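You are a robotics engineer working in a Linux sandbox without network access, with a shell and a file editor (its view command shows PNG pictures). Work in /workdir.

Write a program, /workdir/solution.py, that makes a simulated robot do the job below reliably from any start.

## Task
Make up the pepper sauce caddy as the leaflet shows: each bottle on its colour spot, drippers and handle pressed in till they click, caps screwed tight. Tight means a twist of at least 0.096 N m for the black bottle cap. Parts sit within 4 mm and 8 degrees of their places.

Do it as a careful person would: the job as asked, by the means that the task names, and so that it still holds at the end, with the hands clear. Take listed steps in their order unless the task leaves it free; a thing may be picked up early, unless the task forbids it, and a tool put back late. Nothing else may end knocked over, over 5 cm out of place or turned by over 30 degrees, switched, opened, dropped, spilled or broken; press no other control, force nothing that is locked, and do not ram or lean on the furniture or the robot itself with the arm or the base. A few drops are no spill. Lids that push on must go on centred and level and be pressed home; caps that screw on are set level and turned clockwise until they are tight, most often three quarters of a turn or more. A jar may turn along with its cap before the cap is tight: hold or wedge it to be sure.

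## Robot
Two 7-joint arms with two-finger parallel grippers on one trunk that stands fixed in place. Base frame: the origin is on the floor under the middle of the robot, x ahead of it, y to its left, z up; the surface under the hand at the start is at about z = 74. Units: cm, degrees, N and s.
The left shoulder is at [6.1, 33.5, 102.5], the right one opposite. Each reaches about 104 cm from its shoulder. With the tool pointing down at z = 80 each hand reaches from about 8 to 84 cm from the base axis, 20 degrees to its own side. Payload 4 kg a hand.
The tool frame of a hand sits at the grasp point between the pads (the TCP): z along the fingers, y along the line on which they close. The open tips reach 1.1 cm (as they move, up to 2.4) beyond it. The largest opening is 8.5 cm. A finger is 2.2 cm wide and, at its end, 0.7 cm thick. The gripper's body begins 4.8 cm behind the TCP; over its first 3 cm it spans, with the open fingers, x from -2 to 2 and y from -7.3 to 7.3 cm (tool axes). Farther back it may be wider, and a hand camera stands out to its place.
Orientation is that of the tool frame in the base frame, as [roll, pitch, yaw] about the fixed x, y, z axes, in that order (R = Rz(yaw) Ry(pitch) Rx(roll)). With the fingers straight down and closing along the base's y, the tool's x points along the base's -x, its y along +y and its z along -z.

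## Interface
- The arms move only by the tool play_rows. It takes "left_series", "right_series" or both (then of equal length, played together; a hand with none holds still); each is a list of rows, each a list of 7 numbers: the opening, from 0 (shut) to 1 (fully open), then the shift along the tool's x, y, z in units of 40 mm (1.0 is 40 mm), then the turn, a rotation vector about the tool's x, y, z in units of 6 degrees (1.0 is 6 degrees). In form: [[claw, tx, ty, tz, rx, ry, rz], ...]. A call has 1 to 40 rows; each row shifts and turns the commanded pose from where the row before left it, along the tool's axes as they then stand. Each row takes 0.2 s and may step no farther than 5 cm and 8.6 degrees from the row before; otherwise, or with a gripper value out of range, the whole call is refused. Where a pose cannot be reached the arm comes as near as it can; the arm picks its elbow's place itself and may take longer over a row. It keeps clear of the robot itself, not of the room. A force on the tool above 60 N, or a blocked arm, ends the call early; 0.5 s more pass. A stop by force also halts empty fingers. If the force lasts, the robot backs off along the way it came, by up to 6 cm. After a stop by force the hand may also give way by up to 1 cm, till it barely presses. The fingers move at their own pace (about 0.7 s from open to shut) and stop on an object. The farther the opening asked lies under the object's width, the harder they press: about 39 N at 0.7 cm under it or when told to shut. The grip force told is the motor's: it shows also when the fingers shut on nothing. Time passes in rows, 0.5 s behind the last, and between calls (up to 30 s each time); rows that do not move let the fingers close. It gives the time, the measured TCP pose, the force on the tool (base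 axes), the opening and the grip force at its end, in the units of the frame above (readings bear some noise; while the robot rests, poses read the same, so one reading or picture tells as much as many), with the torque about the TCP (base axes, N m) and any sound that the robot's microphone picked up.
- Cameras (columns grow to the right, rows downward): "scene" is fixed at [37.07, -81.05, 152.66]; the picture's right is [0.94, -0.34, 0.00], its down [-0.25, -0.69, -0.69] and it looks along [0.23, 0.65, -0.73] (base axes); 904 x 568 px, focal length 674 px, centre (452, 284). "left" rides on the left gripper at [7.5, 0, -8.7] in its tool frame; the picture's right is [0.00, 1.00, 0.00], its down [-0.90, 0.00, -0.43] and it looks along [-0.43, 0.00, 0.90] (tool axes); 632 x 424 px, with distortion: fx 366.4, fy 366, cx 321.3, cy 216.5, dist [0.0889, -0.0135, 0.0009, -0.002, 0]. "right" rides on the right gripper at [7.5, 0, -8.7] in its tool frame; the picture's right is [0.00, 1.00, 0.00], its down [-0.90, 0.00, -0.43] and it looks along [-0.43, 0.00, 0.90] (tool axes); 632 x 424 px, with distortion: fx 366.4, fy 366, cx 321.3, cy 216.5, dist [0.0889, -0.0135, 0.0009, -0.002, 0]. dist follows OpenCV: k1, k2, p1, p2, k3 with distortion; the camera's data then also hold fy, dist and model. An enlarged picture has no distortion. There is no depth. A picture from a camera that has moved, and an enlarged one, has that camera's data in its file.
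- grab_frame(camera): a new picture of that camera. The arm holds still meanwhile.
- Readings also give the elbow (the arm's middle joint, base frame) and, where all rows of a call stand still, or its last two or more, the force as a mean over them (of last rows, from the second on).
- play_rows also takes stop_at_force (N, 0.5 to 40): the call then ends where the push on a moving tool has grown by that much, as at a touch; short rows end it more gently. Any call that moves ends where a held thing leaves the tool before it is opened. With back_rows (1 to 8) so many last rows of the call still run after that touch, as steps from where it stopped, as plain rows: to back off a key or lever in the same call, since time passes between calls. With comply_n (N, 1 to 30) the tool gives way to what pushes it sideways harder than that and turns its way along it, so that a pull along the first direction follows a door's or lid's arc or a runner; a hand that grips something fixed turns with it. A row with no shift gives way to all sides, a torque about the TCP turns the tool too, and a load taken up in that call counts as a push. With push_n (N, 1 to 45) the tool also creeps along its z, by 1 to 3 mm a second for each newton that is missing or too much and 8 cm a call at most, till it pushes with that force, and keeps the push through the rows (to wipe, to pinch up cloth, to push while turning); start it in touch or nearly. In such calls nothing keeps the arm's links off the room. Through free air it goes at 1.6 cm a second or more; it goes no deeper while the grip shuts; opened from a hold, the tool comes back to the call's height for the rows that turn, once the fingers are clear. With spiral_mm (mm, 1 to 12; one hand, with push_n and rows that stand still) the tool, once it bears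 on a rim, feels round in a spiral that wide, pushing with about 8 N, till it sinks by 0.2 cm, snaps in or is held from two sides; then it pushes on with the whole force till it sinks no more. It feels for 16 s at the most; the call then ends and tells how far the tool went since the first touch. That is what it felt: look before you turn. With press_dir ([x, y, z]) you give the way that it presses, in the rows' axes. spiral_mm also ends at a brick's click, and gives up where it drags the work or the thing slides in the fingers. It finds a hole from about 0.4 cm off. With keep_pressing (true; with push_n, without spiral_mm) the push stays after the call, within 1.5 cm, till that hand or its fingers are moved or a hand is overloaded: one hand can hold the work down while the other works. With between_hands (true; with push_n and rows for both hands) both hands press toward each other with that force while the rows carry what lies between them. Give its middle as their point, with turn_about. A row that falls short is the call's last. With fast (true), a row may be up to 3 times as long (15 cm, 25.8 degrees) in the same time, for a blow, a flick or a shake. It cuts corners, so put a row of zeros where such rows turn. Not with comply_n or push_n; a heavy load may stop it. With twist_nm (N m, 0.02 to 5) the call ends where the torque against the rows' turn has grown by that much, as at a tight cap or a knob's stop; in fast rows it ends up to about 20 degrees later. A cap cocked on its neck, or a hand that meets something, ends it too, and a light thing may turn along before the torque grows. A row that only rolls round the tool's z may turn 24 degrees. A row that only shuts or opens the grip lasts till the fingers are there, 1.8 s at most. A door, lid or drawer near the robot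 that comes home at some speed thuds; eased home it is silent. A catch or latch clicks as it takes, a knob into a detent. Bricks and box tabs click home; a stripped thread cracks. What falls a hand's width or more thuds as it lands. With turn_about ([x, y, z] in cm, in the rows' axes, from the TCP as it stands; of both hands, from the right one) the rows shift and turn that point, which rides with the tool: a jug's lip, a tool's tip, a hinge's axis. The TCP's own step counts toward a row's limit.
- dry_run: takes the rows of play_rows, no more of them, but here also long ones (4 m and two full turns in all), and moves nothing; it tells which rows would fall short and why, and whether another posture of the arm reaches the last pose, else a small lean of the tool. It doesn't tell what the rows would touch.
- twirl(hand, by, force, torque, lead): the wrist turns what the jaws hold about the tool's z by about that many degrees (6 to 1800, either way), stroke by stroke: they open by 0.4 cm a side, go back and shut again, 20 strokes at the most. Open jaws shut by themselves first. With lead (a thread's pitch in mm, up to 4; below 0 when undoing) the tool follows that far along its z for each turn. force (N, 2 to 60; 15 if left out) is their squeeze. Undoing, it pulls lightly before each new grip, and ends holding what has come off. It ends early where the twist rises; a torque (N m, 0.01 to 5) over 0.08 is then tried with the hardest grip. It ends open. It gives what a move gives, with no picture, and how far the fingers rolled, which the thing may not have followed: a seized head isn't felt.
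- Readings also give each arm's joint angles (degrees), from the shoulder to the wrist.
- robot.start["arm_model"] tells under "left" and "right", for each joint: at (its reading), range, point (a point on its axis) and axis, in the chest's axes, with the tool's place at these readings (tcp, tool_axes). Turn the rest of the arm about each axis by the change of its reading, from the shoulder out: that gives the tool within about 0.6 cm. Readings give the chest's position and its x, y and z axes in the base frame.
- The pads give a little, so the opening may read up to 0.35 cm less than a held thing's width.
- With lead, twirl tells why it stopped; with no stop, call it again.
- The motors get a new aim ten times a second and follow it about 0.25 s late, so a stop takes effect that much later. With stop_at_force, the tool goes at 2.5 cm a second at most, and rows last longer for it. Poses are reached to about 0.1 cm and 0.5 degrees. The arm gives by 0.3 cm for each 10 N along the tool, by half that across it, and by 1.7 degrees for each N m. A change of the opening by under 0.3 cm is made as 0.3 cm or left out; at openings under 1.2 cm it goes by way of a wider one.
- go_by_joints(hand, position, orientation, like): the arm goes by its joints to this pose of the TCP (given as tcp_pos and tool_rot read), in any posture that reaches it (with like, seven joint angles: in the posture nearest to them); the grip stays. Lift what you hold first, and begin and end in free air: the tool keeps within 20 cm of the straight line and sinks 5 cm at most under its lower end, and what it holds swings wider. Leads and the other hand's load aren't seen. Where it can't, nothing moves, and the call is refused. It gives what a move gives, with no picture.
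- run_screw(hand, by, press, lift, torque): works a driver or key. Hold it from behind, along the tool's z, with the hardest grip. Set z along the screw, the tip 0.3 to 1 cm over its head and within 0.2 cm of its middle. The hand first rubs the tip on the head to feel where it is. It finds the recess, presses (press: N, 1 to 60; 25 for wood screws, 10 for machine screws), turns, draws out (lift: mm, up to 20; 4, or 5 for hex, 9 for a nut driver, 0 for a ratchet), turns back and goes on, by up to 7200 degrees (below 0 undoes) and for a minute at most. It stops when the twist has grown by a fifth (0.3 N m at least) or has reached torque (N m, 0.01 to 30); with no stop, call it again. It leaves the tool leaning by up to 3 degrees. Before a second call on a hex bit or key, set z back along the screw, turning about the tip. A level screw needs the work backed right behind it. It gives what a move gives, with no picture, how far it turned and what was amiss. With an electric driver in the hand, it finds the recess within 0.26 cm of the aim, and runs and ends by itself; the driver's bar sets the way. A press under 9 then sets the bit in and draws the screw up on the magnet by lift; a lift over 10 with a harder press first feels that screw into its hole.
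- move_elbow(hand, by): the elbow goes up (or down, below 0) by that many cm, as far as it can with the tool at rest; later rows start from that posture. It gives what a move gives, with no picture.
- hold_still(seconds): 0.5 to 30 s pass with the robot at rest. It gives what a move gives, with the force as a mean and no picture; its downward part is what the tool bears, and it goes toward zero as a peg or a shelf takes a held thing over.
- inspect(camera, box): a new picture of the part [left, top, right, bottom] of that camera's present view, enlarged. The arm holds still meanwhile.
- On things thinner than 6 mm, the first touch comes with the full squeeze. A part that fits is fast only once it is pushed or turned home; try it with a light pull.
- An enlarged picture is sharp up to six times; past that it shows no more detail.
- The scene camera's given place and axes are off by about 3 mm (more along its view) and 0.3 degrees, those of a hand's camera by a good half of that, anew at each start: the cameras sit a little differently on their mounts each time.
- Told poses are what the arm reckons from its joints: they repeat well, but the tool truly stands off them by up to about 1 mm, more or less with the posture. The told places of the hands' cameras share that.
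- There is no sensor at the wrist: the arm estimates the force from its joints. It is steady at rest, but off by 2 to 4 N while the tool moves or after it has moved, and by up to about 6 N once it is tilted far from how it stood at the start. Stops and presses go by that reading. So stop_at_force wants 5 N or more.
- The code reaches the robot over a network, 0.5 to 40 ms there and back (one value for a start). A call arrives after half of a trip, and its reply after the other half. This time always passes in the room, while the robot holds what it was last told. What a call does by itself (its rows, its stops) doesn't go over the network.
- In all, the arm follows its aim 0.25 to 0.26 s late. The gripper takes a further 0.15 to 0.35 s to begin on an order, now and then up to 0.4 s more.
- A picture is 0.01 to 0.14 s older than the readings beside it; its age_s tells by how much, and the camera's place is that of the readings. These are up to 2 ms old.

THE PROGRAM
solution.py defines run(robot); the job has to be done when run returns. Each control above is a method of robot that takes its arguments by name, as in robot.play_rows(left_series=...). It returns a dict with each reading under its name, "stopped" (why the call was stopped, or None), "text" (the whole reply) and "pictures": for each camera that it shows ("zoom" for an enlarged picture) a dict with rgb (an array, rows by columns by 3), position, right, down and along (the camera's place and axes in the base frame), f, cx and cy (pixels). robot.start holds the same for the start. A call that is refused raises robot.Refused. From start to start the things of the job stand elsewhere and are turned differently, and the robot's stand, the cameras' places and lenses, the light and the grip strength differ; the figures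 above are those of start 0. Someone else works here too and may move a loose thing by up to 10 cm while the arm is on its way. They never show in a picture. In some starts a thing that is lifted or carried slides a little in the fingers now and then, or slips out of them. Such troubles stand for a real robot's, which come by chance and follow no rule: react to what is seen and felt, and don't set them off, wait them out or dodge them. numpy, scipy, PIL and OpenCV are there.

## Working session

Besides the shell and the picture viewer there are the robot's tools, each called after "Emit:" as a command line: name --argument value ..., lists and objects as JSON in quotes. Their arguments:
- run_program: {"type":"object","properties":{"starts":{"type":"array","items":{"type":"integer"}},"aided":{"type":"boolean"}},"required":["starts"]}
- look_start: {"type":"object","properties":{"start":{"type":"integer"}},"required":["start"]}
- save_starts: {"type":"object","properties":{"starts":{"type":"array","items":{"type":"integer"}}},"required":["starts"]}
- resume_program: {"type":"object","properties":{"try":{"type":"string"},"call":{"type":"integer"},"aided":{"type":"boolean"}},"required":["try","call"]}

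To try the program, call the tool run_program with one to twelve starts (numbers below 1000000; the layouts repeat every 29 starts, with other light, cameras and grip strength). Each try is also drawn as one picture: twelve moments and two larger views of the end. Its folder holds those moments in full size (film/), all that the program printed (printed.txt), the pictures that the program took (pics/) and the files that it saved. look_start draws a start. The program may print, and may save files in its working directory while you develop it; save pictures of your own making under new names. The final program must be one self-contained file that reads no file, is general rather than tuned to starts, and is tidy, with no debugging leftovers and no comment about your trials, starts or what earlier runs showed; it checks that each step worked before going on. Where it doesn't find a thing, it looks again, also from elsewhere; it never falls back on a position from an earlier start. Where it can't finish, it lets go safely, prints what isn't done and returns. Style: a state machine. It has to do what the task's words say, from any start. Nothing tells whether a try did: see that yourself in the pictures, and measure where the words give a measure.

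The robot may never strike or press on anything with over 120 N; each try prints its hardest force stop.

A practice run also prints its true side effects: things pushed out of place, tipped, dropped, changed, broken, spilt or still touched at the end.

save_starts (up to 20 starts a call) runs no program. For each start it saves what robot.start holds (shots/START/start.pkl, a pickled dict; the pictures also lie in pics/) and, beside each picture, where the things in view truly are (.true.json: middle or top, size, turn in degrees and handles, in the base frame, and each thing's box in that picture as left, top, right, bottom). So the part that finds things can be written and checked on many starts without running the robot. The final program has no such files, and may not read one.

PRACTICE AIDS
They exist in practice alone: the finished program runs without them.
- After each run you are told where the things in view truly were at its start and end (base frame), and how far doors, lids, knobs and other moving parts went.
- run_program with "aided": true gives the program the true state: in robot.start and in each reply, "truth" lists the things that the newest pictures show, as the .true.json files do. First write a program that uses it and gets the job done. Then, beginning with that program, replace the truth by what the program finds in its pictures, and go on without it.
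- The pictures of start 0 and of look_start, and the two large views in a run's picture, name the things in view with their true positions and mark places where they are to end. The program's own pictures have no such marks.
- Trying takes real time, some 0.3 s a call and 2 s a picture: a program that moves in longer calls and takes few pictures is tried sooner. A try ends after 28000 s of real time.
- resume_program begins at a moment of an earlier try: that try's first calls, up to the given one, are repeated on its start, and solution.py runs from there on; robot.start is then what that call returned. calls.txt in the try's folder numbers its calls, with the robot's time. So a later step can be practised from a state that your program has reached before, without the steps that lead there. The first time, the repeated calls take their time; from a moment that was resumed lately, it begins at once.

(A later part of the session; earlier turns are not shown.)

```bash
cd /workdir && cat src/c_shapes.py src/e_kinds.py
```

```text
# ----------------------------------------------------------------------------
# The kit's parts (each with its origin in the middle of its foot) and the hand
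# ----------------------------------------------------------------------------

FLOOR, RIM = 0.8, 5.2                       # heights in the caddy
CELL = 2.7                                  # a colour spot lies this far from both dividers
SOCKET, SOCKET_TOP = 7.4, 3.4
PLATE_HEIGHT = 4.4
RACK_FLOOR, RACK_PITCH = 0.4, 4.5
COLLAR, MOUTH = 9.5, 11.2                   # heights on a bottle
PLUG, FLANGE_TOP, NOZZLE_TOP = 0.8, 1.6, 2.0
CAP_HEIGHT, CAP_WIDTH = 3.2, 3.0
BAR = 15.0                                  # height of the handle's bar over its feet
LEAFLET_SLOPE = np.array([0.577, 0, 1])


def caddy_shape():
    shape = Shape(0.4)
    inner, groove = 4.955, 0.465
    for signs in mirrored(1, 1):
        m = np.array([*signs, 1])
        shape.line(*m * [(6.0, 0, RIM), (6.0, groove, RIM), (inner, groove, RIM), (inner, inner, RIM),
                         (groove, inner, RIM), (groove, 5.45, RIM), (0, 5.45, RIM)])
        shape.line(*m * [(0, 5.95, RIM), (6.4, 5.95, RIM), (6.4, 0, RIM)])
        shape.line(*m * [(6.4, 5.95, FLOOR), (8.6, 5.95, FLOOR), (8.6, 1.6, FLOOR)])
        shape.line(*m * [(6.4, 1.6, SOCKET_TOP), (8.6, 1.6, SOCKET_TOP), (8.6, 0, SOCKET_TOP)])
        shape.line(*m * [(inner, groove, RIM), (inner, groove, FLOOR), (inner, inner, FLOOR),
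                         (groove, inner, FLOOR), (groove, inner, RIM)])
        for on_floor, on_wall in ((1.617, 1.27), (1.17, 0.87)):
            shape.ring(m * (CELL, CELL, FLOOR + 0.02), on_floor)
            shape.ring(m * (CELL, 5.98, 3.05), on_wall, X, Z)
        shape.box(m * (inner, groove, 0), m * (6.4, 5.95, RIM))
        shape.box(m * (groove, inner, 0), m * (6.4, 5.95, RIM))
    for side in (-1, 1):
        shape.box((side * 6.0, -5.95, 0), (side * 6.4, 5.95, RIM))
        shape.box((-6.4, side * 5.45, 0), (6.4, side * 5.95, RIM))
        shape.box((side * 6.4, -1.6, 0), (side * 8.6, 1.6, SOCKET_TOP))
        shape.ring((side * SOCKET, 0, SOCKET_TOP), 0.567)
    shape.box((-8.6, -5.95, 0), (8.6, 5.95, FLOOR))
    return shape


def divider_shape(half, slot_on_top):
    shape = Shape(0.2)
    thick, top, slot = 0.405, PLATE_HEIGHT, 0.465
    for signs in mirrored(1, 1):
        m = np.array([*signs, 1])
        inner = 0.6 if slot_on_top else 0.0
        shape.line(*m * [(inner, thick, top), (half, thick, top), (half, thick, 0), (0.6, thick, 0)])
    for side in (-1, 1):
        across = [(half, top), (half, 0)] + [(0.6, top)] * slot_on_top
        for x, z in across:
            shape.line((side * x, -thick, z), (side * x, thick, z))
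            shape.line((side * x, -0.7 * thick, z), (side * x, 0.7 * thick, z))
        shape.box((side * slot, -thick, 0), (side * half, thick, top))
        mouth = top if slot_on_top else 0.0
        shape.line(*[(x, side * thick, z) for x, z in ((-slot, mouth), (-slot, top / 2), (slot, top / 2), (slot, mouth))])
    low = 0 if slot_on_top else top / 2
    shape.box((-half, -thick, low), (half, thick, low + top / 2))
    return shape


def rack_shape():
    shape = Shape(0.5)
    shape.block((-9.5, -6, 0), (9.5, 6, RACK_FLOOR))
    shape.block((-9.5, 3, 0), (9.5, 6, 2.4))
    for side in (-1, 1):
        shape.ring((side * SOCKET, RACK_PITCH, 2.4), 0.6)
        for middle in (-RACK_PITCH, 0):
            shape.block((-7, middle + side * 0.5, 0), (7, middle + side * 1.1, 1.6))
    return shape


def strip_shape():
    shape = Shape(0.5)
    shape.block((-9, -2, 0), (9, 2, 1.2))
    return shape


def leaflet_shape():
    """A sheet that leans back from its lower edge."""
    shape = Shape(1.0)
    top = LEAFLET_SLOPE * 25.7
    shape.line(top - 21 * Y, -21 * Y, 21 * Y, top + 21 * Y)
    for height in np.arange(0, top[2], 1.5):
        shape.box(LEAFLET_SLOPE * height - 21 * Y, (top[0] + 8, 21, height + 1.5))
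    return shape


def handle_shape():
    shape = Shape(0.35)
    for side in (-1, 1):
        x = side * SOCKET
        shape.rod((x, 0, 0.2), (x, 0, BAR - 0.9), 0.49)
        shape.ring((side * 8.1, 0, BAR), 0.9, Y, Z)
        shape.ring((x, 0, 0.15), 0.48, count=60)
        shape.box((x - 0.33, -0.33, 0), (x + 0.33, 0.33, BAR))
        shape.box((x - 0.45, -0.15, 0), (x + 0.45, 0.15, BAR))
        shape.box((x - 0.15, -0.45, 0), (x + 0.15, 0.45, BAR))
    shape.rod((-8.1, 0, BAR), (8.1, 0, BAR), 0.9)
    shape.box((-8.1, -0.63, BAR - 0.63), (8.1, 0.63, BAR + 0.63))
    return shape


def bottle_shape():
    shape = Shape(0.2)
    for quarter in range(4):
        side = turn(z=90 * quarter)
        shape.line(*apply(side, [(2.115, -1.52, 2.95), (2.115, 1.52, 2.95), (2.115, 1.52, 5.85),
                                 (2.115, -1.52, 5.85), (2.115, -1.52, 2.95)]))
        shape.rod(*apply(side, [(1.62, 1.62, 0.8), (1.62, 1.62, 7.0)]), 0.46)
    for radius in (0.7, 1.1):
        shape.ring((0, 0, MOUTH), radius)
        shape.rod((0, 0, COLLAR + 0.1), (0, 0, MOUTH), radius)
    shape.ring((0, 0, COLLAR), 1.346)
    shape.box((-2.1, -1.6, 0), (2.1, 1.6, 7.3))
    shape.box((-1.6, -2.1, 0), (1.6, 2.1, 7.3))
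    shape.drum(1.7, 0, 8.3)
    shape.glass = [(1.35, 8.3, COLLAR), (1.1, COLLAR, MOUTH)]
    return shape


def dripper_shape():
    shape = Shape(0.12)
    for height, radius in ((PLUG, 1.058), (FLANGE_TOP, 1.058), (FLANGE_TOP, 0.5), (NOZZLE_TOP, 0.305),
                           (NOZZLE_TOP, 0.127), (0.12, 0.645)):
        shape.ring((0, 0, height), radius)
    shape.rod((0, 0, PLUG), (0, 0, FLANGE_TOP), 1.058)
    shape.drum(1.058, PLUG, FLANGE_TOP)
    shape.drum(0.645, 0.12, PLUG)
    shape.drum(0.3, 0, NOZZLE_TOP)
    return shape


def cap_shape():
    shape = Shape(0.15)
    for height, radius in ((0, 1.484), (CAP_HEIGHT - 0.16, 1.452), (CAP_HEIGHT, 1.365)):
        shape.ring((0, 0, height), radius)
    shape.rod((0, 0, 0), (0, 0, 2.8), 1.483)
    shape.drum(1.45, 0, CAP_HEIGHT - 0.17)
    return shape


def finger_tip(width):
    """How far the fingertips reach beyond the TCP at this opening."""
    return np.sqrt(5.75 ** 2 - (width / 2 - 0.55) ** 2) - 3.3


def fingers_shape(width):
    """The fingers as the hand's camera sees them, in the tool's frame."""
    shape = Shape(0.15)
    pad, tip = width / 2 + 0.02, finger_tip(width)
    for side in (-1, 1):
        m = np.array([1, side, 1])
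        for back in (0.155, 0.67):
            shape.line(*m * [(1.1, pad + back, tip - 3.74), (1.1, pad + back, tip - 0.3)])
        shape.line(*m * [(1.1, pad + 0.155, tip - 3.74), (1.1, pad + 0.67, tip - 3.74)])
        shape.line(*m * [(0.87, pad + 0.1, tip), (0.87, pad + 0.65, tip)])
        shape.line(*m * [(-1.08, pad, tip - 0.6), (-1.08, pad, tip - 3.2)])
        shape.line(*m * [(0.7, pad, tip), (-0.7, pad, tip)])
    return shape


def fingers_cover(width):
    """What the fingers hide from the hand's camera."""
    shape = Shape(1.0)
    pad, tip = width / 2, finger_tip(width)
    for side in (-1, 1):
        m = np.array([1, side, 1])
        shape.box(m * (-1.1, pad, tip - 3.8), m * (1.1, pad + 0.7, tip))
        shape.box(m * (-0.8, pad + 0.6, tip - 4.0), m * (0.8, pad + 1.5, tip - 0.8))
        shape.box(m * (-2.0, pad + 0.15, -8.0), m * (2.0, 7.5, tip - 3.6))
    return shape


@functools.lru_cache(None)
def hand_balls(width):
    """The hand as balls (x, y, z, radius) in the tool's frame."""
    pad, tip = width / 2, finger_tip(width)
    swing = np.arctan2(4.4, 3.7) - np.arccos((pad - 0.55) / 5.75)
    knuckle = np.array([3.06 + 3.17 * np.cos(swing + 0.12), -8.35 - 3.17 * np.sin(swing + 0.12)])
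    links = [((pad + 0.38, tip - 0.38), (pad + 0.38, tip - 3.4), 0.72, 0.4),
             ((pad + 0.9, tip - 1.5), (pad + 2.2, tip - 4.8), 0.4, 0.6),
             ((pad + 2.57, tip - 5.1), knuckle, 0.7, 0.65),
             ((pad + 0.77, tip - 4.45), (1.32, -7.75), 1.35, 0.6),
             (knuckle, (3.06, -8.35), 0.9, 0.7)]
    balls = [(side_x * x, side_y * y, z, radius) for a, b, x, radius in links
             for y, z in np.linspace(a, b, 4) for side_x, side_y in mirrored(1, 1)]
    balls += [(0, y, -8.4, 2.2) for y in (-2, 0, 2)] + [(0, 0, z, 3.9) for z in range(-12, -33, -4)]
    balls += [(8.2, 0, -10.2, 3.0), (5, 0, -11.5, 1.5), (-4.5, 0, -11.5, 2.9)]
    balls += [(6, y, -17, 2.2) for y in (-3, 0, 3)]
    return np.array(balls)


# ----------------------------------------------------------------------------
# Kinds of things: how each is told in a picture and where it may be gripped
# ----------------------------------------------------------------------------

class Grip:
    """Where the fingertips stand in a part's frame, and the width that they close on."""

    def __init__(self, tips, width):
        self.tips, self.width = tips, width
        self.pose = tips @ shift(z=-finger_tip(width))


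class Kind:
    """marks: groups of (look, points at one height); period: the turn after which it looks the same;
    grips: for the standing part; rests: the ways it can lie, from the least fallen on."""

    def __init__(self, name, shape, marks=(), period=180, grips=(), rests=()):
        self.name, self.shape, self.marks, self.period = name, shape, marks, period
        self.grips, self.rests = grips, rests
        self.turns = np.array([turn(z=yaw) for yaw in range(0, 360, period or 15)])
        self.outline = np.vstack(shape.clouds())
        self.foot = self.outline[self.outline[:, 2] < 0.15]
        self.height = self.outline[:, 2].max()
        self.radius = norm(self.outline[:, :2]).max()
        self.middle = self.height / 2 * Z
        self.flip = shift(z=self.height) @ turn(x=180)
        self.skin = np.vstack(shape.clouds(3))
        inner = np.random.default_rng(0).uniform(self.outline.min(0), self.outline.max(0), (600, 3))
        self.body = inner[shape.hides(inner, inner + 1e-3, -0.15)][:16]


class Rest:
    """A way for a fallen part to lie, so turned that a hand that leans toward -x can turn it further up.

    The fingers close along y on width, with their tips at one of the points; levers are the grips that turn it."""

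    def __init__(self, pose, width, points, levers=((0, -45), (180, 45))):
        def grip(point, yaw, pitch):
            tips = shift(*point) @ shift(z=0.9 * np.sin(np.radians(abs(pitch)))) @ upright(yaw, pitch)
            return Grip(inverse(pose) @ tips, width)

        self.pose, self.levers = pose, [grip(point, *lever) for point in points for lever in levers if point[0] <= 0]
        self.grips = [grip(point, yaw, pitch) for point in points for yaw in (0, 180) for pitch in range(-60, 61, 15)]


def toppled(height, middle):
    """The pose of a part that lies with its top toward -x and its axis at that height."""
    return shift(z=height) @ turn(y=-90) @ shift(z=-middle)


def border(half_x, half_y, height):
    xs, ys = np.linspace(-half_x, half_x, 9), np.linspace(-half_y, half_y, 7)
    return np.vstack([lattice(xs, ys[[0, -1]], [height]), lattice(xs[[0, -1]], ys, [height])])


def round_grips(width, height, rise, pitches):
    """Grips from all sides; leaning fingers stay higher by rise times the lean's tangent."""
    return [Grip(shift(z=height + rise * np.tan(np.radians(abs(pitch)))) @ upright(yaw, pitch), width)
            for yaw in range(0, 360, 15) for pitch in pitches]


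def bottle_kind(colour):
    marks = [("solid", border(1.6, 1.6, 1.5)), ("solid", border(1.6, 1.6, 6.0)), ("clear", border(2.9, 2.9, 6.0)),
             (colour, circle(0.8, 7.0))]
    return Kind(colour + " bottle", bottle_shape(), marks, 90,
                round_grips(2.2, COLLAR + 0.2, 0.8, (0, -12, 12, -24, 24, -33, 33)),
                [Rest(toppled(2.1, 5.0), 4.2, [(0, 0, 0.7)]),
                 Rest(toppled(2.7, 5.0) @ turn(z=45), 5.45, [(0, 0, 1.3)])])


def divider_kind(name, half, slot_on_top, places):
    grips = [Grip(shift(x, 0, 2.7) @ upright(yaw, pitch), 0.8)
             for x in places for yaw in (0, 180) for pitch in (0, -10, 10, -20, 20)]
    middle, end = PLATE_HEIGHT / 2, half - 2.6
    on_end = Rest(toppled(half, middle), 0.8, [(-0.3, 0, half + end - 0.5)], [(0, -45)])
    upside_down = Rest(shift(z=PLATE_HEIGHT) @ turn(x=180), 0.8, [(-end, 0, 1.8)])
    flat = Rest(shift(z=0.4) @ turn(x=-90) @ shift(z=-middle), PLATE_HEIGHT, [(-end, 0, 0.2), (end, 0, 0.2)])
    return Kind(name, divider_shape(half, slot_on_top), (), 180, grips, [on_end, upside_down, flat])


COLOURS = ("brown", "green", "yellow", "red")
BOTTLES = {colour: bottle_kind(colour) for colour in COLOURS}
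LEAFLET = Kind("leaflet", leaflet_shape(),
               [("white", lattice([0.577 * z], np.linspace(-20, 20, 21), [z])) for z in (1.0, 5.0)]
               + [("clear", lattice([-1.0], np.linspace(-20, 20, 21), [0])),
                  ("clear", lattice([1.7], [-23.5, -22.3, 22.3, 23.5], [3.0]))], 360)
STRIP = Kind("wooden strip", strip_shape(), [("pine", border(8.3, 1.4, 1.2)), ("clear", border(9.9, 2.9, 1.2))])
RACK = Kind("rack", rack_shape(),
            [("solid", border(8.8, 5.3, 0.4)), ("clear", border(10.4, 6.9, 0.4)), ("pine", border(8.5, 1, 2.4) + 4.5 * Y),
             ("solid", lattice(range(-7, 8), [RACK_PITCH], [RACK_FLOOR + BAR]))], 360)
CADDY = Kind("caddy", caddy_shape(),
             [("cedar", border(5.7, 5.45, RIM)), ("solid", border(8.0, 5.3, 0.4)), ("clear", border(9.5, 6.9, 0.4))],
             180, [Grip(shift(0, y, RIM - 2.6) @ upright(yaw, pitch), 1.0)
                   for y in (-5.45, 5.45) for yaw in (0, 180) for pitch in (0, -15, 15)])
LONG = divider_kind("long divider", 5.9, True, [0])
SHORT = divider_kind("short divider", 5.34, False, [-2, 2])
DIVIDERS = (LONG, SHORT)
HANDLE = Kind("handle", handle_shape(), (), 180,
              [Grip(shift(z=BAR) @ upright(yaw, pitch, roll) @ shift(z=1.3), 1.8)
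               for yaw in (0, 180) for pitch in (0, -12, 12) for roll in (-20, 20, -28, 28)],
              [Rest(turn(y=1.6) @ toppled(0.7, BAR / 2) @ turn(z=90), 1.0, [(-3, -SOCKET, 0.2), (-3, SOCKET, 0.2)],
                    [(0, -45), (0, -30), (180, 60), (180, 45), (180, 30)])])
IN_RACK = {kind: shift(0, y, RACK_FLOOR) for kind, y in ((LONG, -RACK_PITCH), (SHORT, 0), (HANDLE, RACK_PITCH))}
DRIPPER = Kind("dripper", dripper_shape(), [("white", circle(0.6, 1.4)), ("clear", circle(1.8, 1.2))], 0,
               round_grips(2.1, PLUG + 0.2, 0.4, (0, -10, 10, -20, 20)),
               [Rest(toppled(1.0, 1.2), 2.1, [(0, 0, 0.2)])])
CAP = Kind("cap", cap_shape(), [("black", circle(0.9, 2.9)), ("solid", circle(0.9, 0.4)), ("clear", circle(2.2, 2.0))],
           0, round_grips(CAP_WIDTH, 1.4, 0, (0, -10, 10, -20, 20)),
           [Rest(toppled(CAP_WIDTH / 2, 1.9), CAP_WIDTH, [(0, 0, 0.4)])])


class Thing:
    """A thing on the table, in a hand, or on another thing that it then moves with."""

    def __init__(self, kind, pose, carrier=None):
        self.kind, self.carrier, self.local = kind, carrier, pose

    @property
    def pose(self):
        return self.carrier.pose @ self.local if self.carrier else self.local

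    @property
    def middle(self):
        return apply(self.pose, self.kind.middle)

    def stands(self):
        return self.pose[2, 2] > 0.95

    def sits_in(self, seat, along, up):
        """Whether it is in a seat, or no farther than given along the seat's x and above it."""
        off = inverse(seat) @ self.pose
        is_square = not self.kind.period or abs(wrap(heading(off), self.kind.period)) < 8
        return is_square and off[2, 2] > 0.99 and (np.abs(off[:3, 3]) < (along, 0.5, up)).all()

    def grips(self):
        """A fallen part may be taken in any way that leaves the fingers' line about level."""
        if self.stands():
            return self.kind.grips
        grips = [Grip(turned @ grip.tips, grip.width)
                 for turned in self.kind.turns for rest in self.kind.rests for grip in rest.grips]
        ups = [self.pose[2] @ grip.pose for grip in grips]
        return [grip for grip, up in zip(grips, ups) if up[2] < -0.45 and abs(up[1]) < (0.6 if self.kind.period else 0.14)]

    def rests_on(self, other):
        """Whether this is the other thing or is carried by it."""
        return self is other or isinstance(self.carrier, Thing) and self.carrier.rests_on(other)

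    def put(self, pose, carrier):
        self.carrier, self.local = carrier, inverse(carrier.pose) @ pose if carrier else pose
```

```bash
cd /workdir && cat src/d_arm.py src/f_find.py
```

```text
# ----------------------------------------------------------------------------
# One arm with its gripper and camera
# ----------------------------------------------------------------------------

TABLE = 74.0
FULL_OPENING = 8.5
GIVE = 0.055            # cm by which the arm is sent deeper than it stands, for each N of a push
DOWN = turn(y=180)


class Trouble(Exception):
    """A step did not work."""


class Blocked(Trouble):
    """A way is barred; nothing has moved."""


def upright(yaw, pitch=0.0, roll=0.0):
    """The turn of a tool that points down; pitch swings the fingers toward the camera's side."""
    return turn(z=yaw) @ turn(x=roll, y=pitch) @ DOWN


def split(pose):
    """A tool's turn as its lean (a level rotation vector) and its yaw."""
    axis = np.cross(Z, -pose[:3, 2])
    tilt = unit(axis) * np.degrees(np.arctan2(norm(axis), -pose[2, 2]))
    return tilt, heading(turn(*-tilt) @ pose @ DOWN)


def line(start, end, step=4.0, spin=None):
    """The poses after start on the straight way to end, in steps of at most step cm."""
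    (tilt_a, yaw_a), (tilt_b, yaw_b) = split(start), split(end)
    yaw = wrap(yaw_b - yaw_a)
    if spin is not None:
        yaw = spin + wrap(yaw - spin)
    way, tilt = end[:3, 3] - start[:3, 3], tilt_b - tilt_a
    angle = np.hypot(yaw, norm(tilt)) * (1 + max(norm(tilt_a), norm(tilt_b)) / 300)
    count = int(np.ceil(max(norm(way) / step, angle / min(7.8, 4 * step), 1)))
    return [shift(*start[:3, 3] + share * way) @ turn(*tilt_a + share * tilt) @ upright(yaw_a + share * yaw)
            for share in np.arange(1, count + 1) / count]


def through(poses, step):
    return [pose for a, b in zip(poses, poses[1:]) for pose in line(a, b, step)]


class Arm:
    def __init__(self, robot, side):
        self.robot, self.side = robot, side
        model = robot.start["arm_model"][side]
        chest = frame(robot.start["chest position"], np.array(robot.start["chest axes"]).T)
        joints = apply(chest, model["point"] + [model["tcp"]])
        self.shoulder = joints[1]
        self.upper, self.fore, self.hand = norm(np.diff(joints[[1, 3, 5, 7]], axis=0))
        self.reach = self.upper + self.fore - 1.3
        self.roll_sense = np.sign(np.dot(model["axis"][6], model["tool_axes"][2]))
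        self.outward = np.sign(self.shoulder[1])
        self.clicks = 0
        self.read(robot.start)
        self.aim, self.opening = self.pose, min(self.width, FULL_OPENING)
        self.lens = View(robot.start["pictures"][side])
        self.camera, self.mount = inverse(self.pose) @ self.lens.told, np.eye(4)
        self.held, self.held_width = None, 0.0

    def read(self, reply):
        self.pose = frame(reply[self.side + "_tcp_pos"],
                          Rotation.from_euler("xyz", reply[self.side + "_tool_rot"], degrees=True).as_matrix())
        self.width = reply[self.side + "_gripper_width"]
        self.force = np.array(reply[self.side + "_ft_force"])
        self.twist = reply[self.side + "_ft_torque"][2]
        self.joints = reply[self.side + "_joint angles"]
        self.stopped = reply["stopped"]
        self.clicks += reply["text"].count("snap")

    def call(self, control, **arguments):
        try:
            reply = getattr(self.robot, control)(**arguments)
        except self.robot.Refused as refusal:
            raise Trouble(f"{control} was refused: {refusal}") from refusal
        if self.side + "_tcp_pos" in reply:
            self.read(reply)
        return reply

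    # Reach

    def wrist(self, pose):
        return pose[..., :3, 3] - self.hand * pose[..., :3, 2]

    def posture(self, pose):
        """With the elbow up: the stretch (cm), the upper arm's rise, the forearm's heading, the wrist's bend,
        its twist (zero with the camera away from the elbow) and the forearm's roll (zero with the hand bent down)."""
        way = self.wrist(pose) - self.shoulder
        stretch, ahead, side = norm(way), unit(way), unit(np.cross(Z, way))
        along = np.minimum(self.upper, (self.upper ** 2 - self.fore ** 2 + stretch ** 2) / (2 * stretch))[..., None]
        upper = along * ahead + np.sqrt(self.upper ** 2 - along ** 2) * np.cross(ahead, side)
        fore, (x, y, z) = unit(way - upper), np.moveaxis(pose[..., :3, :3], -1, 0)
        return stretch, *np.degrees([np.arctan2(upper[..., 2], dot(upper, np.cross(side, Z))),
                                     np.arctan2(way[..., 1], way[..., 0]), np.arccos(dot(fore, z)),
                                     np.arctan2(dot(fore, y), dot(fore, x)),
                                     np.arctan2(dot(z, side), dot(z, np.cross(side, fore)))])

    def strain(self, pose):
        """How awkward a pose is, or each of several: zero if easy, infinite if out of reach."""
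        stretch, rise, _, bend, twist, roll = self.posture(pose)
        across = -np.minimum(self.outward * pose[..., 1, 3], self.outward * self.wrist(pose)[..., 1])
        beyond = np.array([(stretch - self.reach + 4) / 3, (37 - stretch) / 3, (rise - 72) / 10, (bend - 98) / 10,
                           (abs(twist) - 100) / 35, (abs(roll) - 70) / 25, (across - 24) / 7])
        cost = (np.maximum(beyond, 0) ** 2).sum(0) + (np.maximum(40 - bend, 0) / 12) ** 2
        return np.where(beyond.max(0) < 1.3, cost, np.inf)[()]

    def within_reach(self, pose):
        """The pose, drawn toward the shoulder as far as the arm needs."""
        for _ in range(40):
            stretch, _, _, bend, _, _ = self.posture(pose)
            if stretch < self.reach + 0.2 and bend < 111:
                break
            pose = shift(*0.5 * unit((self.shoulder - self.wrist(pose))[:2])) @ pose
        return pose

    def spin_to(self, pose):
        """About how far the tool has to yaw to get there without passing the wrist's stop."""
        bearing = self.posture(self.pose)[2]
        _, _, new_bearing, _, new_twist, _ = self.posture(pose)
        return new_twist + self.roll_sense * self.joints[6] + wrap(new_bearing - bearing)

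    # Moves

    def miss(self):
        """How far the tool stands from where it was sent (cm, degrees)."""
        off = inverse(self.aim) @ self.pose
        return float(norm(off[:3, 3])), float(norm(rotation_vector(off)))

    def rows(self, path):
        steps = [inverse(a) @ b for a, b in zip([self.aim] + path, path)]
        return [[float(v) for v in (self.opening / FULL_OPENING, *s[:3, 3] / 4, *rotation_vector(s) / 6)]
                for s in steps]

    def can_follow(self, path):
        """Whether the robot finds nearly all of a path in reach and clear of its other arm."""
        rows = self.rows(path[::-(len(path) // 40 + 1)][::-1])
        short = re.search(r"fall short: row ([\d, ]+)", self.call("dry_run", **{self.side + "_series": rows})["text"])
        return not short or short[1].count(",") < 2

    def follow(self, path, **options):
        """Plays the poses as rows. Tells whether the call ran to its end."""
        rows = self.rows(path)
        self.aim = path[-1]
        for first in range(0, len(rows), 40):
            self.call("play_rows", **{self.side + "_series": rows[first:first + 40]}, **options)
            if self.stopped or "push_n" in options:
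                self.aim = self.pose
            if self.has_lost_load():
                raise Trouble(f"the {self.held.kind.name} slipped out of the fingers")
            if self.stopped:
                return False
        return True

    def go(self, path, **options):
        """Follows a path through free air to its end."""
        for _ in range(3):
            if not self.follow(path, **options):
                raise Trouble(f"the {self.side} arm was stopped: {self.stopped}")
            distance, angle = self.miss()
            if distance < 0.25 and angle < 1.2:
                return
            self.aim, path = self.pose, line(self.pose, path[-1], 1.0)
            if distance > 3 or angle > 10:
                break
        if distance > 0.6 or angle > 3:
            raise Trouble(f"the {self.side} arm fell short by {distance:.1f} cm and {angle:.0f} degrees")

    def move(self, pose, step=3.0, **options):
        self.go(line(self.aim, pose, step), **options)

    def unwind(self, pose):
        """Goes to a pose by the joints, into the posture with the upper arm ahead and the elbow up."""
        angles = Rotation.from_matrix(pose[:3, :3]).as_euler("xyz", degrees=True)
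        self.call("go_by_joints", hand=self.side, position=pose[:3, 3].tolist(), orientation=angles.tolist(),
                  like=[0, 25, 0, 80, 0, 80, float(-self.roll_sense * self.posture(pose)[4])])
        self.aim = self.pose

    def settle(self, pose, points, tolerance=0.035):
        """Corrects the aim until points that ride with the tool are level with their places at this pose."""
        self.move(pose, 1.0)
        for _ in range(5):
            now = apply(self.pose, points)
            if norm((apply(pose, points) - now)[:, :2]).max() < tolerance:
                return
            centre = shift(*now.mean(0))
            error = numbers_of(inverse(centre) @ pose @ inverse(self.pose) @ centre)
            self.follow([centre @ nudge(0.8 * error) @ inverse(centre) @ self.aim])

    def set_opening(self, width):
        self.opening = float(np.clip(width, 0, FULL_OPENING))
        self.follow([self.aim])

    def bear_down(self, force, path):
        """Presses straight down along a path and keeps the push."""
        self.follow(path, push_n=float(force), press_dir=(-Z @ self.pose[:3, :3]).tolist(), keep_pressing=True)

    def ease_off(self, force):
        self.follow(line(self.aim, shift(z=GIVE * force) @ self.aim, 1.0))
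        self.aim = self.pose

    def push_down(self, force):
        self.bear_down(force, [self.aim] * 7)
        self.ease_off(force)

    def has_lost_load(self):
        return self.held is not None and self.width < self.held_width - 0.45

    # Pictures

    def covered(self, view):
        """Marks what this hand and its load hide in a view."""
        view.blockers.append((fingers_cover(self.width), self.pose, 0.15))
        if self.held:
            view.blockers.append((self.held.kind.shape, self.held.pose, 0.1))
        return view

    def look(self, points=None):
        """A picture from the hand; given points, it is enlarged round them."""
        if points is None:
            picture = self.call("grab_frame", camera=self.side)["pictures"][self.side]
        else:
            self.lens.pose, size = self.pose @ self.camera @ self.mount, self.lens.size
            pixels = np.clip(self.lens.project(points), 0, size)
            half = np.clip(((np.ptp(pixels, axis=0) + 16) / size).max(), 1 / 6, 1) * size / 2
            middle = np.clip((pixels.min(0) + pixels.max(0)) / 2, half, size - half)
            box = [int(v) for v in (*middle - half, *middle + half)]
            picture = self.call("inspect", camera=self.side, box=box)["pictures"]["zoom"]
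        return self.covered(View(picture, self.mount))

    def calibrate(self):
        """Finds how the camera truly sits on its mount from the fingers in its first picture."""
        view = View(self.robot.start["pictures"][self.side])
        numbers, support, _ = fit_edges([view], fingers_shape(self.width),
                                        lambda n: view.told @ inverse(self.camera @ nudge(n)), [0.17] * 6, 0.02)
        if support > 0.5:
            self.mount = nudge(numbers)
        return self.covered(View(self.robot.start["pictures"][self.side], self.mount))


# ----------------------------------------------------------------------------
# Finding things in wide pictures of the table
# ----------------------------------------------------------------------------

# Colours as measured against the table's: log red / green, log blue / green, and the spread of each.
TINTS = {"grey": (0.39, 0.02, 0.12, 0.1), "cedar": (0.79, -0.32, 0.12, 0.14), "pine": (0.63, -0.36, 0.1, 0.14),
         "red": (1.45, -0.08, 0.36, 0.2), "brown": (0.68, -0.1, 0.2, 0.14), "yellow": (0.58, -1.4, 0.16, 0.55),
         "green": (-0.03, -0.75, 0.18, 0.32)}


class Survey:
    """Searches several views for a kind's marks; what has been found is left out of later searches."""

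    STEP = 0.4
    XS, YS = np.arange(24, 100, STEP), np.arange(-64, 64, STEP)

    def __init__(self, views):
        self.views, self.cache = [view.seen_from(np.eye(4)) for view in views], {}
        self.looks = [self.looks_of(view) for view in views]
        self.unexplained = [np.ones(view.rgb.shape[:2], np.uint8) for view in views]
        for view, mask in zip(views, self.unexplained):
            for shape, pose, _ in view.blockers:
                self.blank(view, mask, shape, pose)

    @staticmethod
    def looks_of(view):
        """For each look, how well each pixel matches it."""
        top = lattice(np.arange(30, 85, 1.5), np.arange(-55, 55, 1.5), [TABLE])
        table = np.median(view.sample(view.project(top[view.sees(top)])[None])[0], 0)
        ratio = np.log((cv2.GaussianBlur(view.rgb, (0, 0), 0.8) + 4) / (table + 4))
        red, blue, light = ratio[..., 0] - ratio[..., 1], ratio[..., 2] - ratio[..., 1], ratio.mean(2)
        looks = {name: np.exp(-0.5 * (((red - a) / da) ** 2 + ((blue - b) / db) ** 2) ** 2 / 3)
                 for name, (a, b, da, db) in TINTS.items()}
        looks["solid"] = np.clip(np.maximum((np.hypot(red, blue) - 0.1) / 0.15, (-0.7 - light) / 0.3), 0, 1)
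        looks["white"] = looks["grey"] * np.clip((light + 0.05) / 0.25, 0, 1)
        looks["black"] = np.maximum(looks["grey"] * np.clip(-light / 0.3, 0, 1), np.clip((-0.9 - light) / 0.3, 0, 1))
        return looks

    @staticmethod
    def blank(view, mask, shape, pose):
        for cloud in shape.clouds(5):
            hull = cv2.convexHull(np.rint(view.project(apply(pose, cloud))).astype(np.int32))
            cv2.fillConvexPoly(mask, hull, 0)
            cv2.polylines(mask, [hull], True, 0, 5)

    def explain(self, thing):
        for view, mask in zip(self.views, self.unexplained):
            self.blank(view, mask, thing.kind.shape, thing.pose)
            view.blockers.append((thing.kind.shape, thing.pose, 0.1))

    def evidence(self, look, height):
        """A map of how well the views agree on that look at that height over the table."""
        if height not in self.cache:
            points = np.stack(np.broadcast_arrays(self.XS[:, None], self.YS, TABLE + height), -1)
            self.cache[height] = [view.project(points).astype(np.float32) for view in self.views]
        name = "solid" if look == "clear" else look
        values, seen = (np.array([cv2.remap(image, pixels, None, cv2.INTER_LINEAR)
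                                  for image, pixels in zip(images, self.cache[height])])
                        for images in ([looks[name] for looks in self.looks], self.unexplained))
        if name != "solid":
            return (values * seen).sum(0) / (seen.sum(0) + 0.3)
        hull = np.where(seen.any(0), np.where(seen, values, 1).min(0), 0.3)
        return 1 - hull if look == "clear" else hull

    def places(self, kind, count):
        """The best few places for a kind by its marks, as (score, pose)."""
        maps = [self.evidence(look, points[0, 2]).astype(np.float32) for look, points in kind.marks]
        yaws = np.arange(0, kind.period or 1, 4.0 if kind.radius > 5 else 10.0)
        best, best_yaw = np.zeros((2, len(self.XS), len(self.YS)))
        for yaw in yaws:
            score = 1.0
            for evidence, (look, points) in zip(maps, kind.marks):
                cells = np.rint(apply(turn(z=yaw), points)[:, :2] / self.STEP).astype(int)
                half = np.abs(cells).max()
                kernel = np.zeros((2 * half + 1,) * 2, np.float32)
                np.add.at(kernel, tuple((cells + half).T), 1 / len(cells))
                share = cv2.filter2D(evidence, -1, kernel, borderType=cv2.BORDER_REPLICATE)
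                score = score * (share ** 2 if look == "clear" else share)
            best, best_yaw = np.maximum(best, score), np.where(score > best, yaw, best_yaw)
        smooth, found = cv2.GaussianBlur(best, (0, 0), 0.8), []
        for _ in range(count):
            i, j = np.unravel_index(smooth.argmax(), smooth.shape)
            found.append((float(best[i, j]), shift(self.XS[i], self.YS[j], TABLE) @ turn(z=best_yaw[i, j])))
            cv2.circle(smooth, (int(j), int(i)), int(min(kind.radius + 0.8, 4) / self.STEP), 0, -1)
        return found

    def refine(self, kind, pose):
        """Fits a kind's edges near a pose on the table; gives the support and the pose."""
        def pose_of(n):
            return pose @ shift(n[0], n[1]) @ turn(z=n[2])
        spread = [0.3, 0.3, min(8.0, 25 / kind.radius) if kind.period else 1e-3]
        numbers, support, _ = fit_edges(self.views, kind.shape, pose_of, spread, 0.06)
        return support, pose_of(numbers)

    def find(self, kind):
        """The pose of the likeliest thing of this kind that is not yet explained, if there is one."""
        places = self.places(kind, 3)
        turns = (0, -25, 25) if kind.period == 90 else (0, 180) if kind is RACK else (0,)
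        fits = [(score, *self.refine(kind, pose @ turn(z=by))) for score, pose in places for by in turns
                if score >= max(0.2, 0.6 * places[0][0])]
        _, support, pose = max(fits, key=lambda fit: fit[0] * fit[1], default=(0, 0, None))
        return pose if support > 0.3 else None

    def spots(self, caddy):
        """Where each colour's spot lies in the caddy."""
        cells = [np.array([x, y, FLOOR]) for x, y in mirrored(CELL, CELL)]
        match = np.zeros((len(cells), len(COLOURS)))
        for (i, cell), (j, colour) in itertools.product(enumerate(cells), enumerate(COLOURS)):
            points = apply(caddy.pose, cell + circle(0.5, 0.15))
            values = [view.sample(view.project(points)[None], looks[colour])[0][view.sees(points)]
                      for view, looks in zip(self.views, self.looks)]
            match[i, j] = np.concatenate(values + [[0]]).mean()
        order = max(itertools.permutations(range(len(cells))), key=lambda o: match[o, range(len(o))].sum())
        if np.sort(match[order, range(len(order))])[1] < 0.3:
            raise Trouble("the colour spots are not plain to see")
        return {colour: cells[i] for colour, i in zip(COLOURS, order)}
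```

```bash
cd /workdir && cat src/g_plan.py
```

```text
# ----------------------------------------------------------------------------
# Grips and ways that keep clear of the things on the table
# ----------------------------------------------------------------------------

STANDOFF = 6.0          # the hand looks at a thing from this far behind its grip
SPARE = 2.0             # the fingers open this much wider than a thing to take it
LET_GO = 1.4            # and this much to leave it
EASY_REACH = 63.0       # level distance from a shoulder up to which the hand can stand upright


def gaps(points, things, most):
    """How far each point is from the nearest thing, or most if that is less."""
    found = np.full(points.shape[:-1], most, float)
    for thing in things:
        pose, kind = thing.pose, thing.kind
        local = (points - pose[:3, 3]) @ pose[:3, :3]
        near = (norm(local[..., :2]) < kind.radius + found) & (local[..., 2] < kind.height + found)
        if near.any():
            found[near] = np.minimum(found[near], kind.shape.distance(local[near]))
    return found


def hand_gaps(pose, width, things):
    """How far the hand is from the things, and how far over the table."""
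    balls = hand_balls(round(width, 1))
    points, radii = apply(pose, balls[:, :3]), balls[:, 3]
    return (gaps(points, things, radii + 4) - radii).min(), (points[:, 2] - radii).min() - TABLE


def hand_clearance(pose, width, things):
    """The gap round a hand that may come as near to the table as it likes, short of touching it."""
    gap, height = hand_gaps(pose, width, things)
    return gap if height > 0.12 else 0.0


def part_clearance(kind, pose, things):
    return gaps(apply(pose, kind.skin), things, 4).min()


def clearance(arm, pose, things):
    """The smallest gap round a hand and its load in a pose."""
    room = min(hand_gaps(pose, max(arm.width, arm.opening), things))
    if not arm.held:
        return room
    kind, load = arm.held.kind, pose @ arm.held.local
    return min(room, part_clearance(kind, load, things), apply(load, kind.outline)[:, 2].min() - TABLE)


def crowding(gap):
    return np.inf if gap < 0.12 else (max(0.0, 1.5 - gap) / 0.7) ** 2


def headroom(arm, goal, things):
    """The tool's height at which it passes over the loose things near its way, even if they were moved."""
    way = np.linspace(arm.aim[:2, 3], goal[:2, 3], 20)
    tops = [thing.kind.height for thing in things if thing.carrier is None and thing.kind.grips
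            and norm(way - thing.pose[:2, 3]).min() < 18]
    hanging = finger_tip(arm.opening)
    if arm.held:
        hanging = goal[2, 3] - apply(goal @ arm.held.local, arm.held.kind.outline)[:, 2].min()
    return TABLE + max(tops, default=0) + 1.0 + hanging


def across(arm, start, end, step, spin):
    """The straight way; where the wrist would come straight on it, the hand stands upright half way."""
    way = np.array(line(start, end, 1.0, spin))
    if arm.posture(way)[3].min() > 20:
        return line(start, end, step, spin)
    middle = shift(*way[len(way) // 2, :3, 3]) @ upright(split(way[len(way) // 2])[1])
    return line(start, middle, step, spin / 2) + line(middle, end, step, spin / 2)


def route(arm, goal, things):
    """The lowest clear way to a pose: up, across and down."""
    def clear(path, needed):
        return all(clearance(arm, pose, things) >= needed for pose in path)

    start, step = arm.aim, 3.0 if arm.held else 4.0
    spin, at_start, at_goal = arm.spin_to(goal), clearance(arm, start, things), clearance(arm, goal, things)
    if apart(start, goal) < 1.5 and abs(spin) < 10 and clear(line(start, goal, 1.0), min(at_start, at_goal, 1) - 0.3):
        return line(start, goal, step)
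    lowest = max(start[2, 3], goal[2, 3])
    if apart(start, goal) > 8:
        lowest = max(lowest, headroom(arm, goal, things))
    for height in np.arange(lowest, TABLE + 42, 1.5):
        up, over = (arm.within_reach(shift(z=height - pose[2, 3]) @ pose) for pose in (start, goal))
        if (clear(across(arm, up, over, 2.0, spin), 2.2) and clear(line(start, up, 1.5), min(at_start, 1) - 0.3)
                and clear(line(over, goal, 1.5), min(at_goal, 1) - 0.3)):
            return line(start, up, step) + [up] + across(arm, up, over, step, spin) + [over] + line(over, goal, step)
    raise Blocked(f"no clear way for the {arm.side} hand")


class Grasp:
    """A way to take a thing: the tool's poses from the look to the grip, and from there until it is free."""

    def __init__(self, arm, thing, grip):
        self.arm, self.thing, self.grip, self.width = arm, thing, grip.pose, grip.width

    def is_like(self, other):
        off = inverse(self.grip) @ other.grip
        return (self.arm is other.arm and self.thing is other.thing
                and norm(off[:3, 3]) < 1.5 and norm(rotation_vector(off)) < 9)

    def ways(self):
        thing = self.thing
        if thing.kind is SHORT and thing.carrier:
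            return self.under_the_handle()
        at = thing.pose @ self.grip
        way_out = [shift(z=3.0) @ at] if thing.stands() else [shift(z=1.5) @ at, shift(z=1.5) @ at @ shift(z=-4.0)]
        return [at @ shift(z=-STANDOFF), at], way_out

    def under_the_handle(self):
        """The short divider stands so near the handle that the hand has to lean away from that."""
        rack = self.thing.carrier.pose
        plate = inverse(rack) @ self.thing.pose
        plate = shift(plate[0, 3], 0, RACK_FLOOR) @ turn(z=180 * round(heading(plate) / 180))

        def leaning(angle, about, lift=0.0):
            return rack @ shift(z=about + lift) @ turn(x=angle) @ shift(z=-about) @ plate @ self.grip

        return ([leaning(20, 3.2) @ shift(z=-STANDOFF), leaning(20, 3.2), leaning(7.5, 1.0)],
                [leaning(10, 1.0, 0.5), leaning(16, 1.0, 1.0), leaning(22, 1.0, 1.8), leaning(22, 1.0, 4.0)])

    def slant(self, pose):
        """The cost of the hand's lean while the thing is in that pose."""
        return (lean(pose @ self.grip) / (11 if self.thing.kind is CAP else 21)) ** 2

    def strain(self):
        thing, (way_in, way_out) = self.thing, self.ways()
        camera_over_short_end = thing.kind is SHORT and thing.stands() and self.grip[0, 3] * self.grip[0, 0] > 0
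        return (max(self.arm.strain(pose) for pose in way_in + way_out) + self.slant(thing.pose)
                + 4 * camera_over_short_end)

    def crowding(self, things):
        thing, (way_in, way_out) = self.thing, self.ways()
        others = [other for other in things if other is not thing]
        poses = [pose for a, b in zip(way_in, way_in[1:]) for pose in line(a, b, 2.0)] + way_in[:1]
        gap = min([hand_clearance(pose, self.width + SPARE, others) for pose in poses]
                  + [hand_clearance(pose, self.width, others) for pose in way_in[-1:] + way_out])
        rising = np.outer(np.arange(0, 14, 1.5), Z)[:, None] + apply(way_out[-1] @ inverse(self.grip), thing.kind.skin)
        if crowding(gap) == np.inf or not thing.stands() and gaps(rising, others, 1).min() < 0.9:
            return np.inf
        eye, sight = (way_in[0] @ self.arm.camera)[:3, 3], apply(thing.pose, thing.kind.outline)
        hidden = np.any([other.kind.shape.hides(apply(inverse(other.pose), sight), apply(inverse(other.pose), eye))
                         for other in others if other is not thing.carrier and apart(other.pose, thing.pose) < 20]
                        + [np.zeros(len(sight), bool)], 0)
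        return crowding(gap) + 6 * hidden.mean()


def reach_cost(distance):
    return (np.maximum(0, np.abs(distance - 52) - 4) / 5) ** 2


def places(kind, attitude, spots, things):
    """A part's poses on each spot of the table, turned every way, and the room that it has there."""
    corners = apply(attitude, kind.outline)
    patch = lattice(*np.linspace(corners.min(0), corners.max(0), 7).T[:2], [1.0])
    frames = np.array([[shift(*spot)] for spot in spots]) @ [turn(z=yaw) for yaw in range(0, 360, 30)]
    frames = frames.reshape(-1, 4, 4)
    points = frames[:, None, :3, 3] + patch @ frames[:, :3, :3].transpose(0, 2, 1)
    return frames @ attitude, gaps(points, things, 8).min(1)


def places_for_caddy(caddy, arms, things):
    """Seats on the table, and costs that are low where it is clear and both hands reach with ease."""
    seats, room = places(CADDY, np.eye(4), lattice(range(36, 68, 2), range(-16, 17, 2), [TABLE]), things)
    far = norm(seats[:, None, :2, 3] - [arm.shoulder[:2] for arm in arms]).max(1)
    costs = reach_cost(far) + norm(seats[:, :3, 3] - caddy.pose[:3, 3]) / 20 + (np.maximum(0, 3 - room) / 1.2) ** 2
    return seats, np.where((far < EASY_REACH - 1) & (room > 1.2), costs, np.inf)


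def places_for_part(part, rest, levers, arms, things, tried):
    """Seats on the table for a part to stand, or to lie as rest says, and their costs.

    It should be easy to take from there, if lying by one of the levers, and it should not be left as it was before."""
    spots = lattice(range(36, 76, 3), range(-45, 46, 3), [TABLE])
    seats, room = places(part.kind, rest.pose if rest else np.eye(4), spots, things)
    far = norm(seats[:, None, :2, 3] - [arm.shoulder[:2] for arm in arms]).min(1)
    costs = reach_cost(far)
    if rest:
        costs = costs / 4 + np.min([arm.strain(seats @ lever.pose) for arm, lever in levers], 0, initial=np.inf)
    costs += norm(seats[:, :3, 3] - part.pose[:3, 3]) / 20 + (np.maximum(0, 8 - room) / 2.5) ** 2
    for pose in tried:
        costs += 8 * (norm(seats[:, :3, 3] - pose[:3, 3]) < 10) * (seats[:, :3, 2] @ pose[:3, 2] > 0.95)
    return seats, np.where(room > 2, costs, np.inf)


def cheapest(options, first_cost, further_cost):
    """The option with the least sum of two costs, and that sum; the dearer cost is reckoned only where needed."""
    best, least = None, np.inf
    for cost, option in sorted(((first_cost(o), o) for o in options), key=lambda pair: pair[0]):
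        if cost >= least:
            break
        cost += further_cost(option)
        if cost < least:
            best, least = option, cost
    return best, least


def viewpoint(arm, target, pose, distance):
    """The tool's pose, turned as given, from which its camera looks at a point from that far."""
    camera = pose @ arm.camera
    return shift(*np.array(target) - distance * camera[:3, 2] - camera[:3, 3]) @ pose


def lookouts(arm, point, things):
    """Poses from which the hand's camera sees a place on the table, over the fingers and from different sides."""
    def cost(pose):
        eye = (pose @ arm.camera)[:3, 3]
        hidden = [t.kind.shape.hides(apply(inverse(t.pose), point + circle(3, 0.5)), apply(inverse(t.pose), eye))
                  for t in things]
        return arm.strain(pose) + crowding(clearance(arm, pose, things) - 2) + 4 * np.any(hidden, 0).mean()

    turns = [turn(z=yaw) @ frame(rotation=arm.aim[:3, :3]) if arm.held else upright(yaw, pitch)
             for yaw in range(0, 360, 20) for pitch in ((0,) if arm.held else (0, 15, 30))]
    poses = [viewpoint(arm, point + 5 * (pose @ arm.camera)[:3, 1], pose, distance)
             for pose in turns for distance in (36, 44)]
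    costs, sights = np.array([cost(p) for p in poses]), np.array([(p @ arm.camera)[:3, 2] for p in poses])
    for _ in range(8):
        best = costs.argmin()
        if costs[best] < np.inf:
            yield poses[best]
        costs += 6 * np.exp(-(norm(sights - sights[best]) / 0.4) ** 2)


def plan_drag(part, arms, things):
    """The arm, the pose of its shut fingers on top of a part, and the shift that brings the part into the open."""
    kind, skin = part.kind, apply(part.pose, part.kind.skin)
    body = apply(part.pose, kind.body)

    def merit(way):
        passing = gaps(np.linspace(0, way, 9)[:, None] + skin + 0.2 * Z, things, 4).min(1)
        room = gaps((skin + way) * [1, 1, 0] + (TABLE + 0.2) * Z, things, 4).min()
        far = min(norm((part.middle + way - arm.shoulder)[:2]) for arm in arms)
        return room - 10 * max(0, min(passing[0], 0.3) - passing.min() - 0.2) - norm(way) / 8 - abs(far - 52) / 8

    way = max((way for length in (4, 7, 10) for way in circle(length, 0, 16)), key=merit)

    def strain(option):
        arm, pose = option
        return (max(arm.strain(pose), arm.strain(shift(*way) @ pose)) + (lean(pose) / 21) ** 2
                + norm(apply(pose, finger_tip(1.1) * Z)[:2] - body.mean(0)[:2]))

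    def crowded(option):
        return crowding(min(hand_clearance(shift(*by) @ option[1], 1.1, things) for by in (0 * Z, way / 2, way, 4 * Z)))

    best, _ = cheapest([(arm, shift(*point[:2], skin[:, 2].max()) @ upright(yaw, pitch) @ shift(z=-finger_tip(1.1)))
                        for arm in arms for point in body for yaw in range(0, 360, 30) for pitch in (0, -20, 20, 35)],
                       strain, crowded)
    if best is None:
        raise Trouble(f"the {kind.name} lies out of reach")
    return (*best, way)
```

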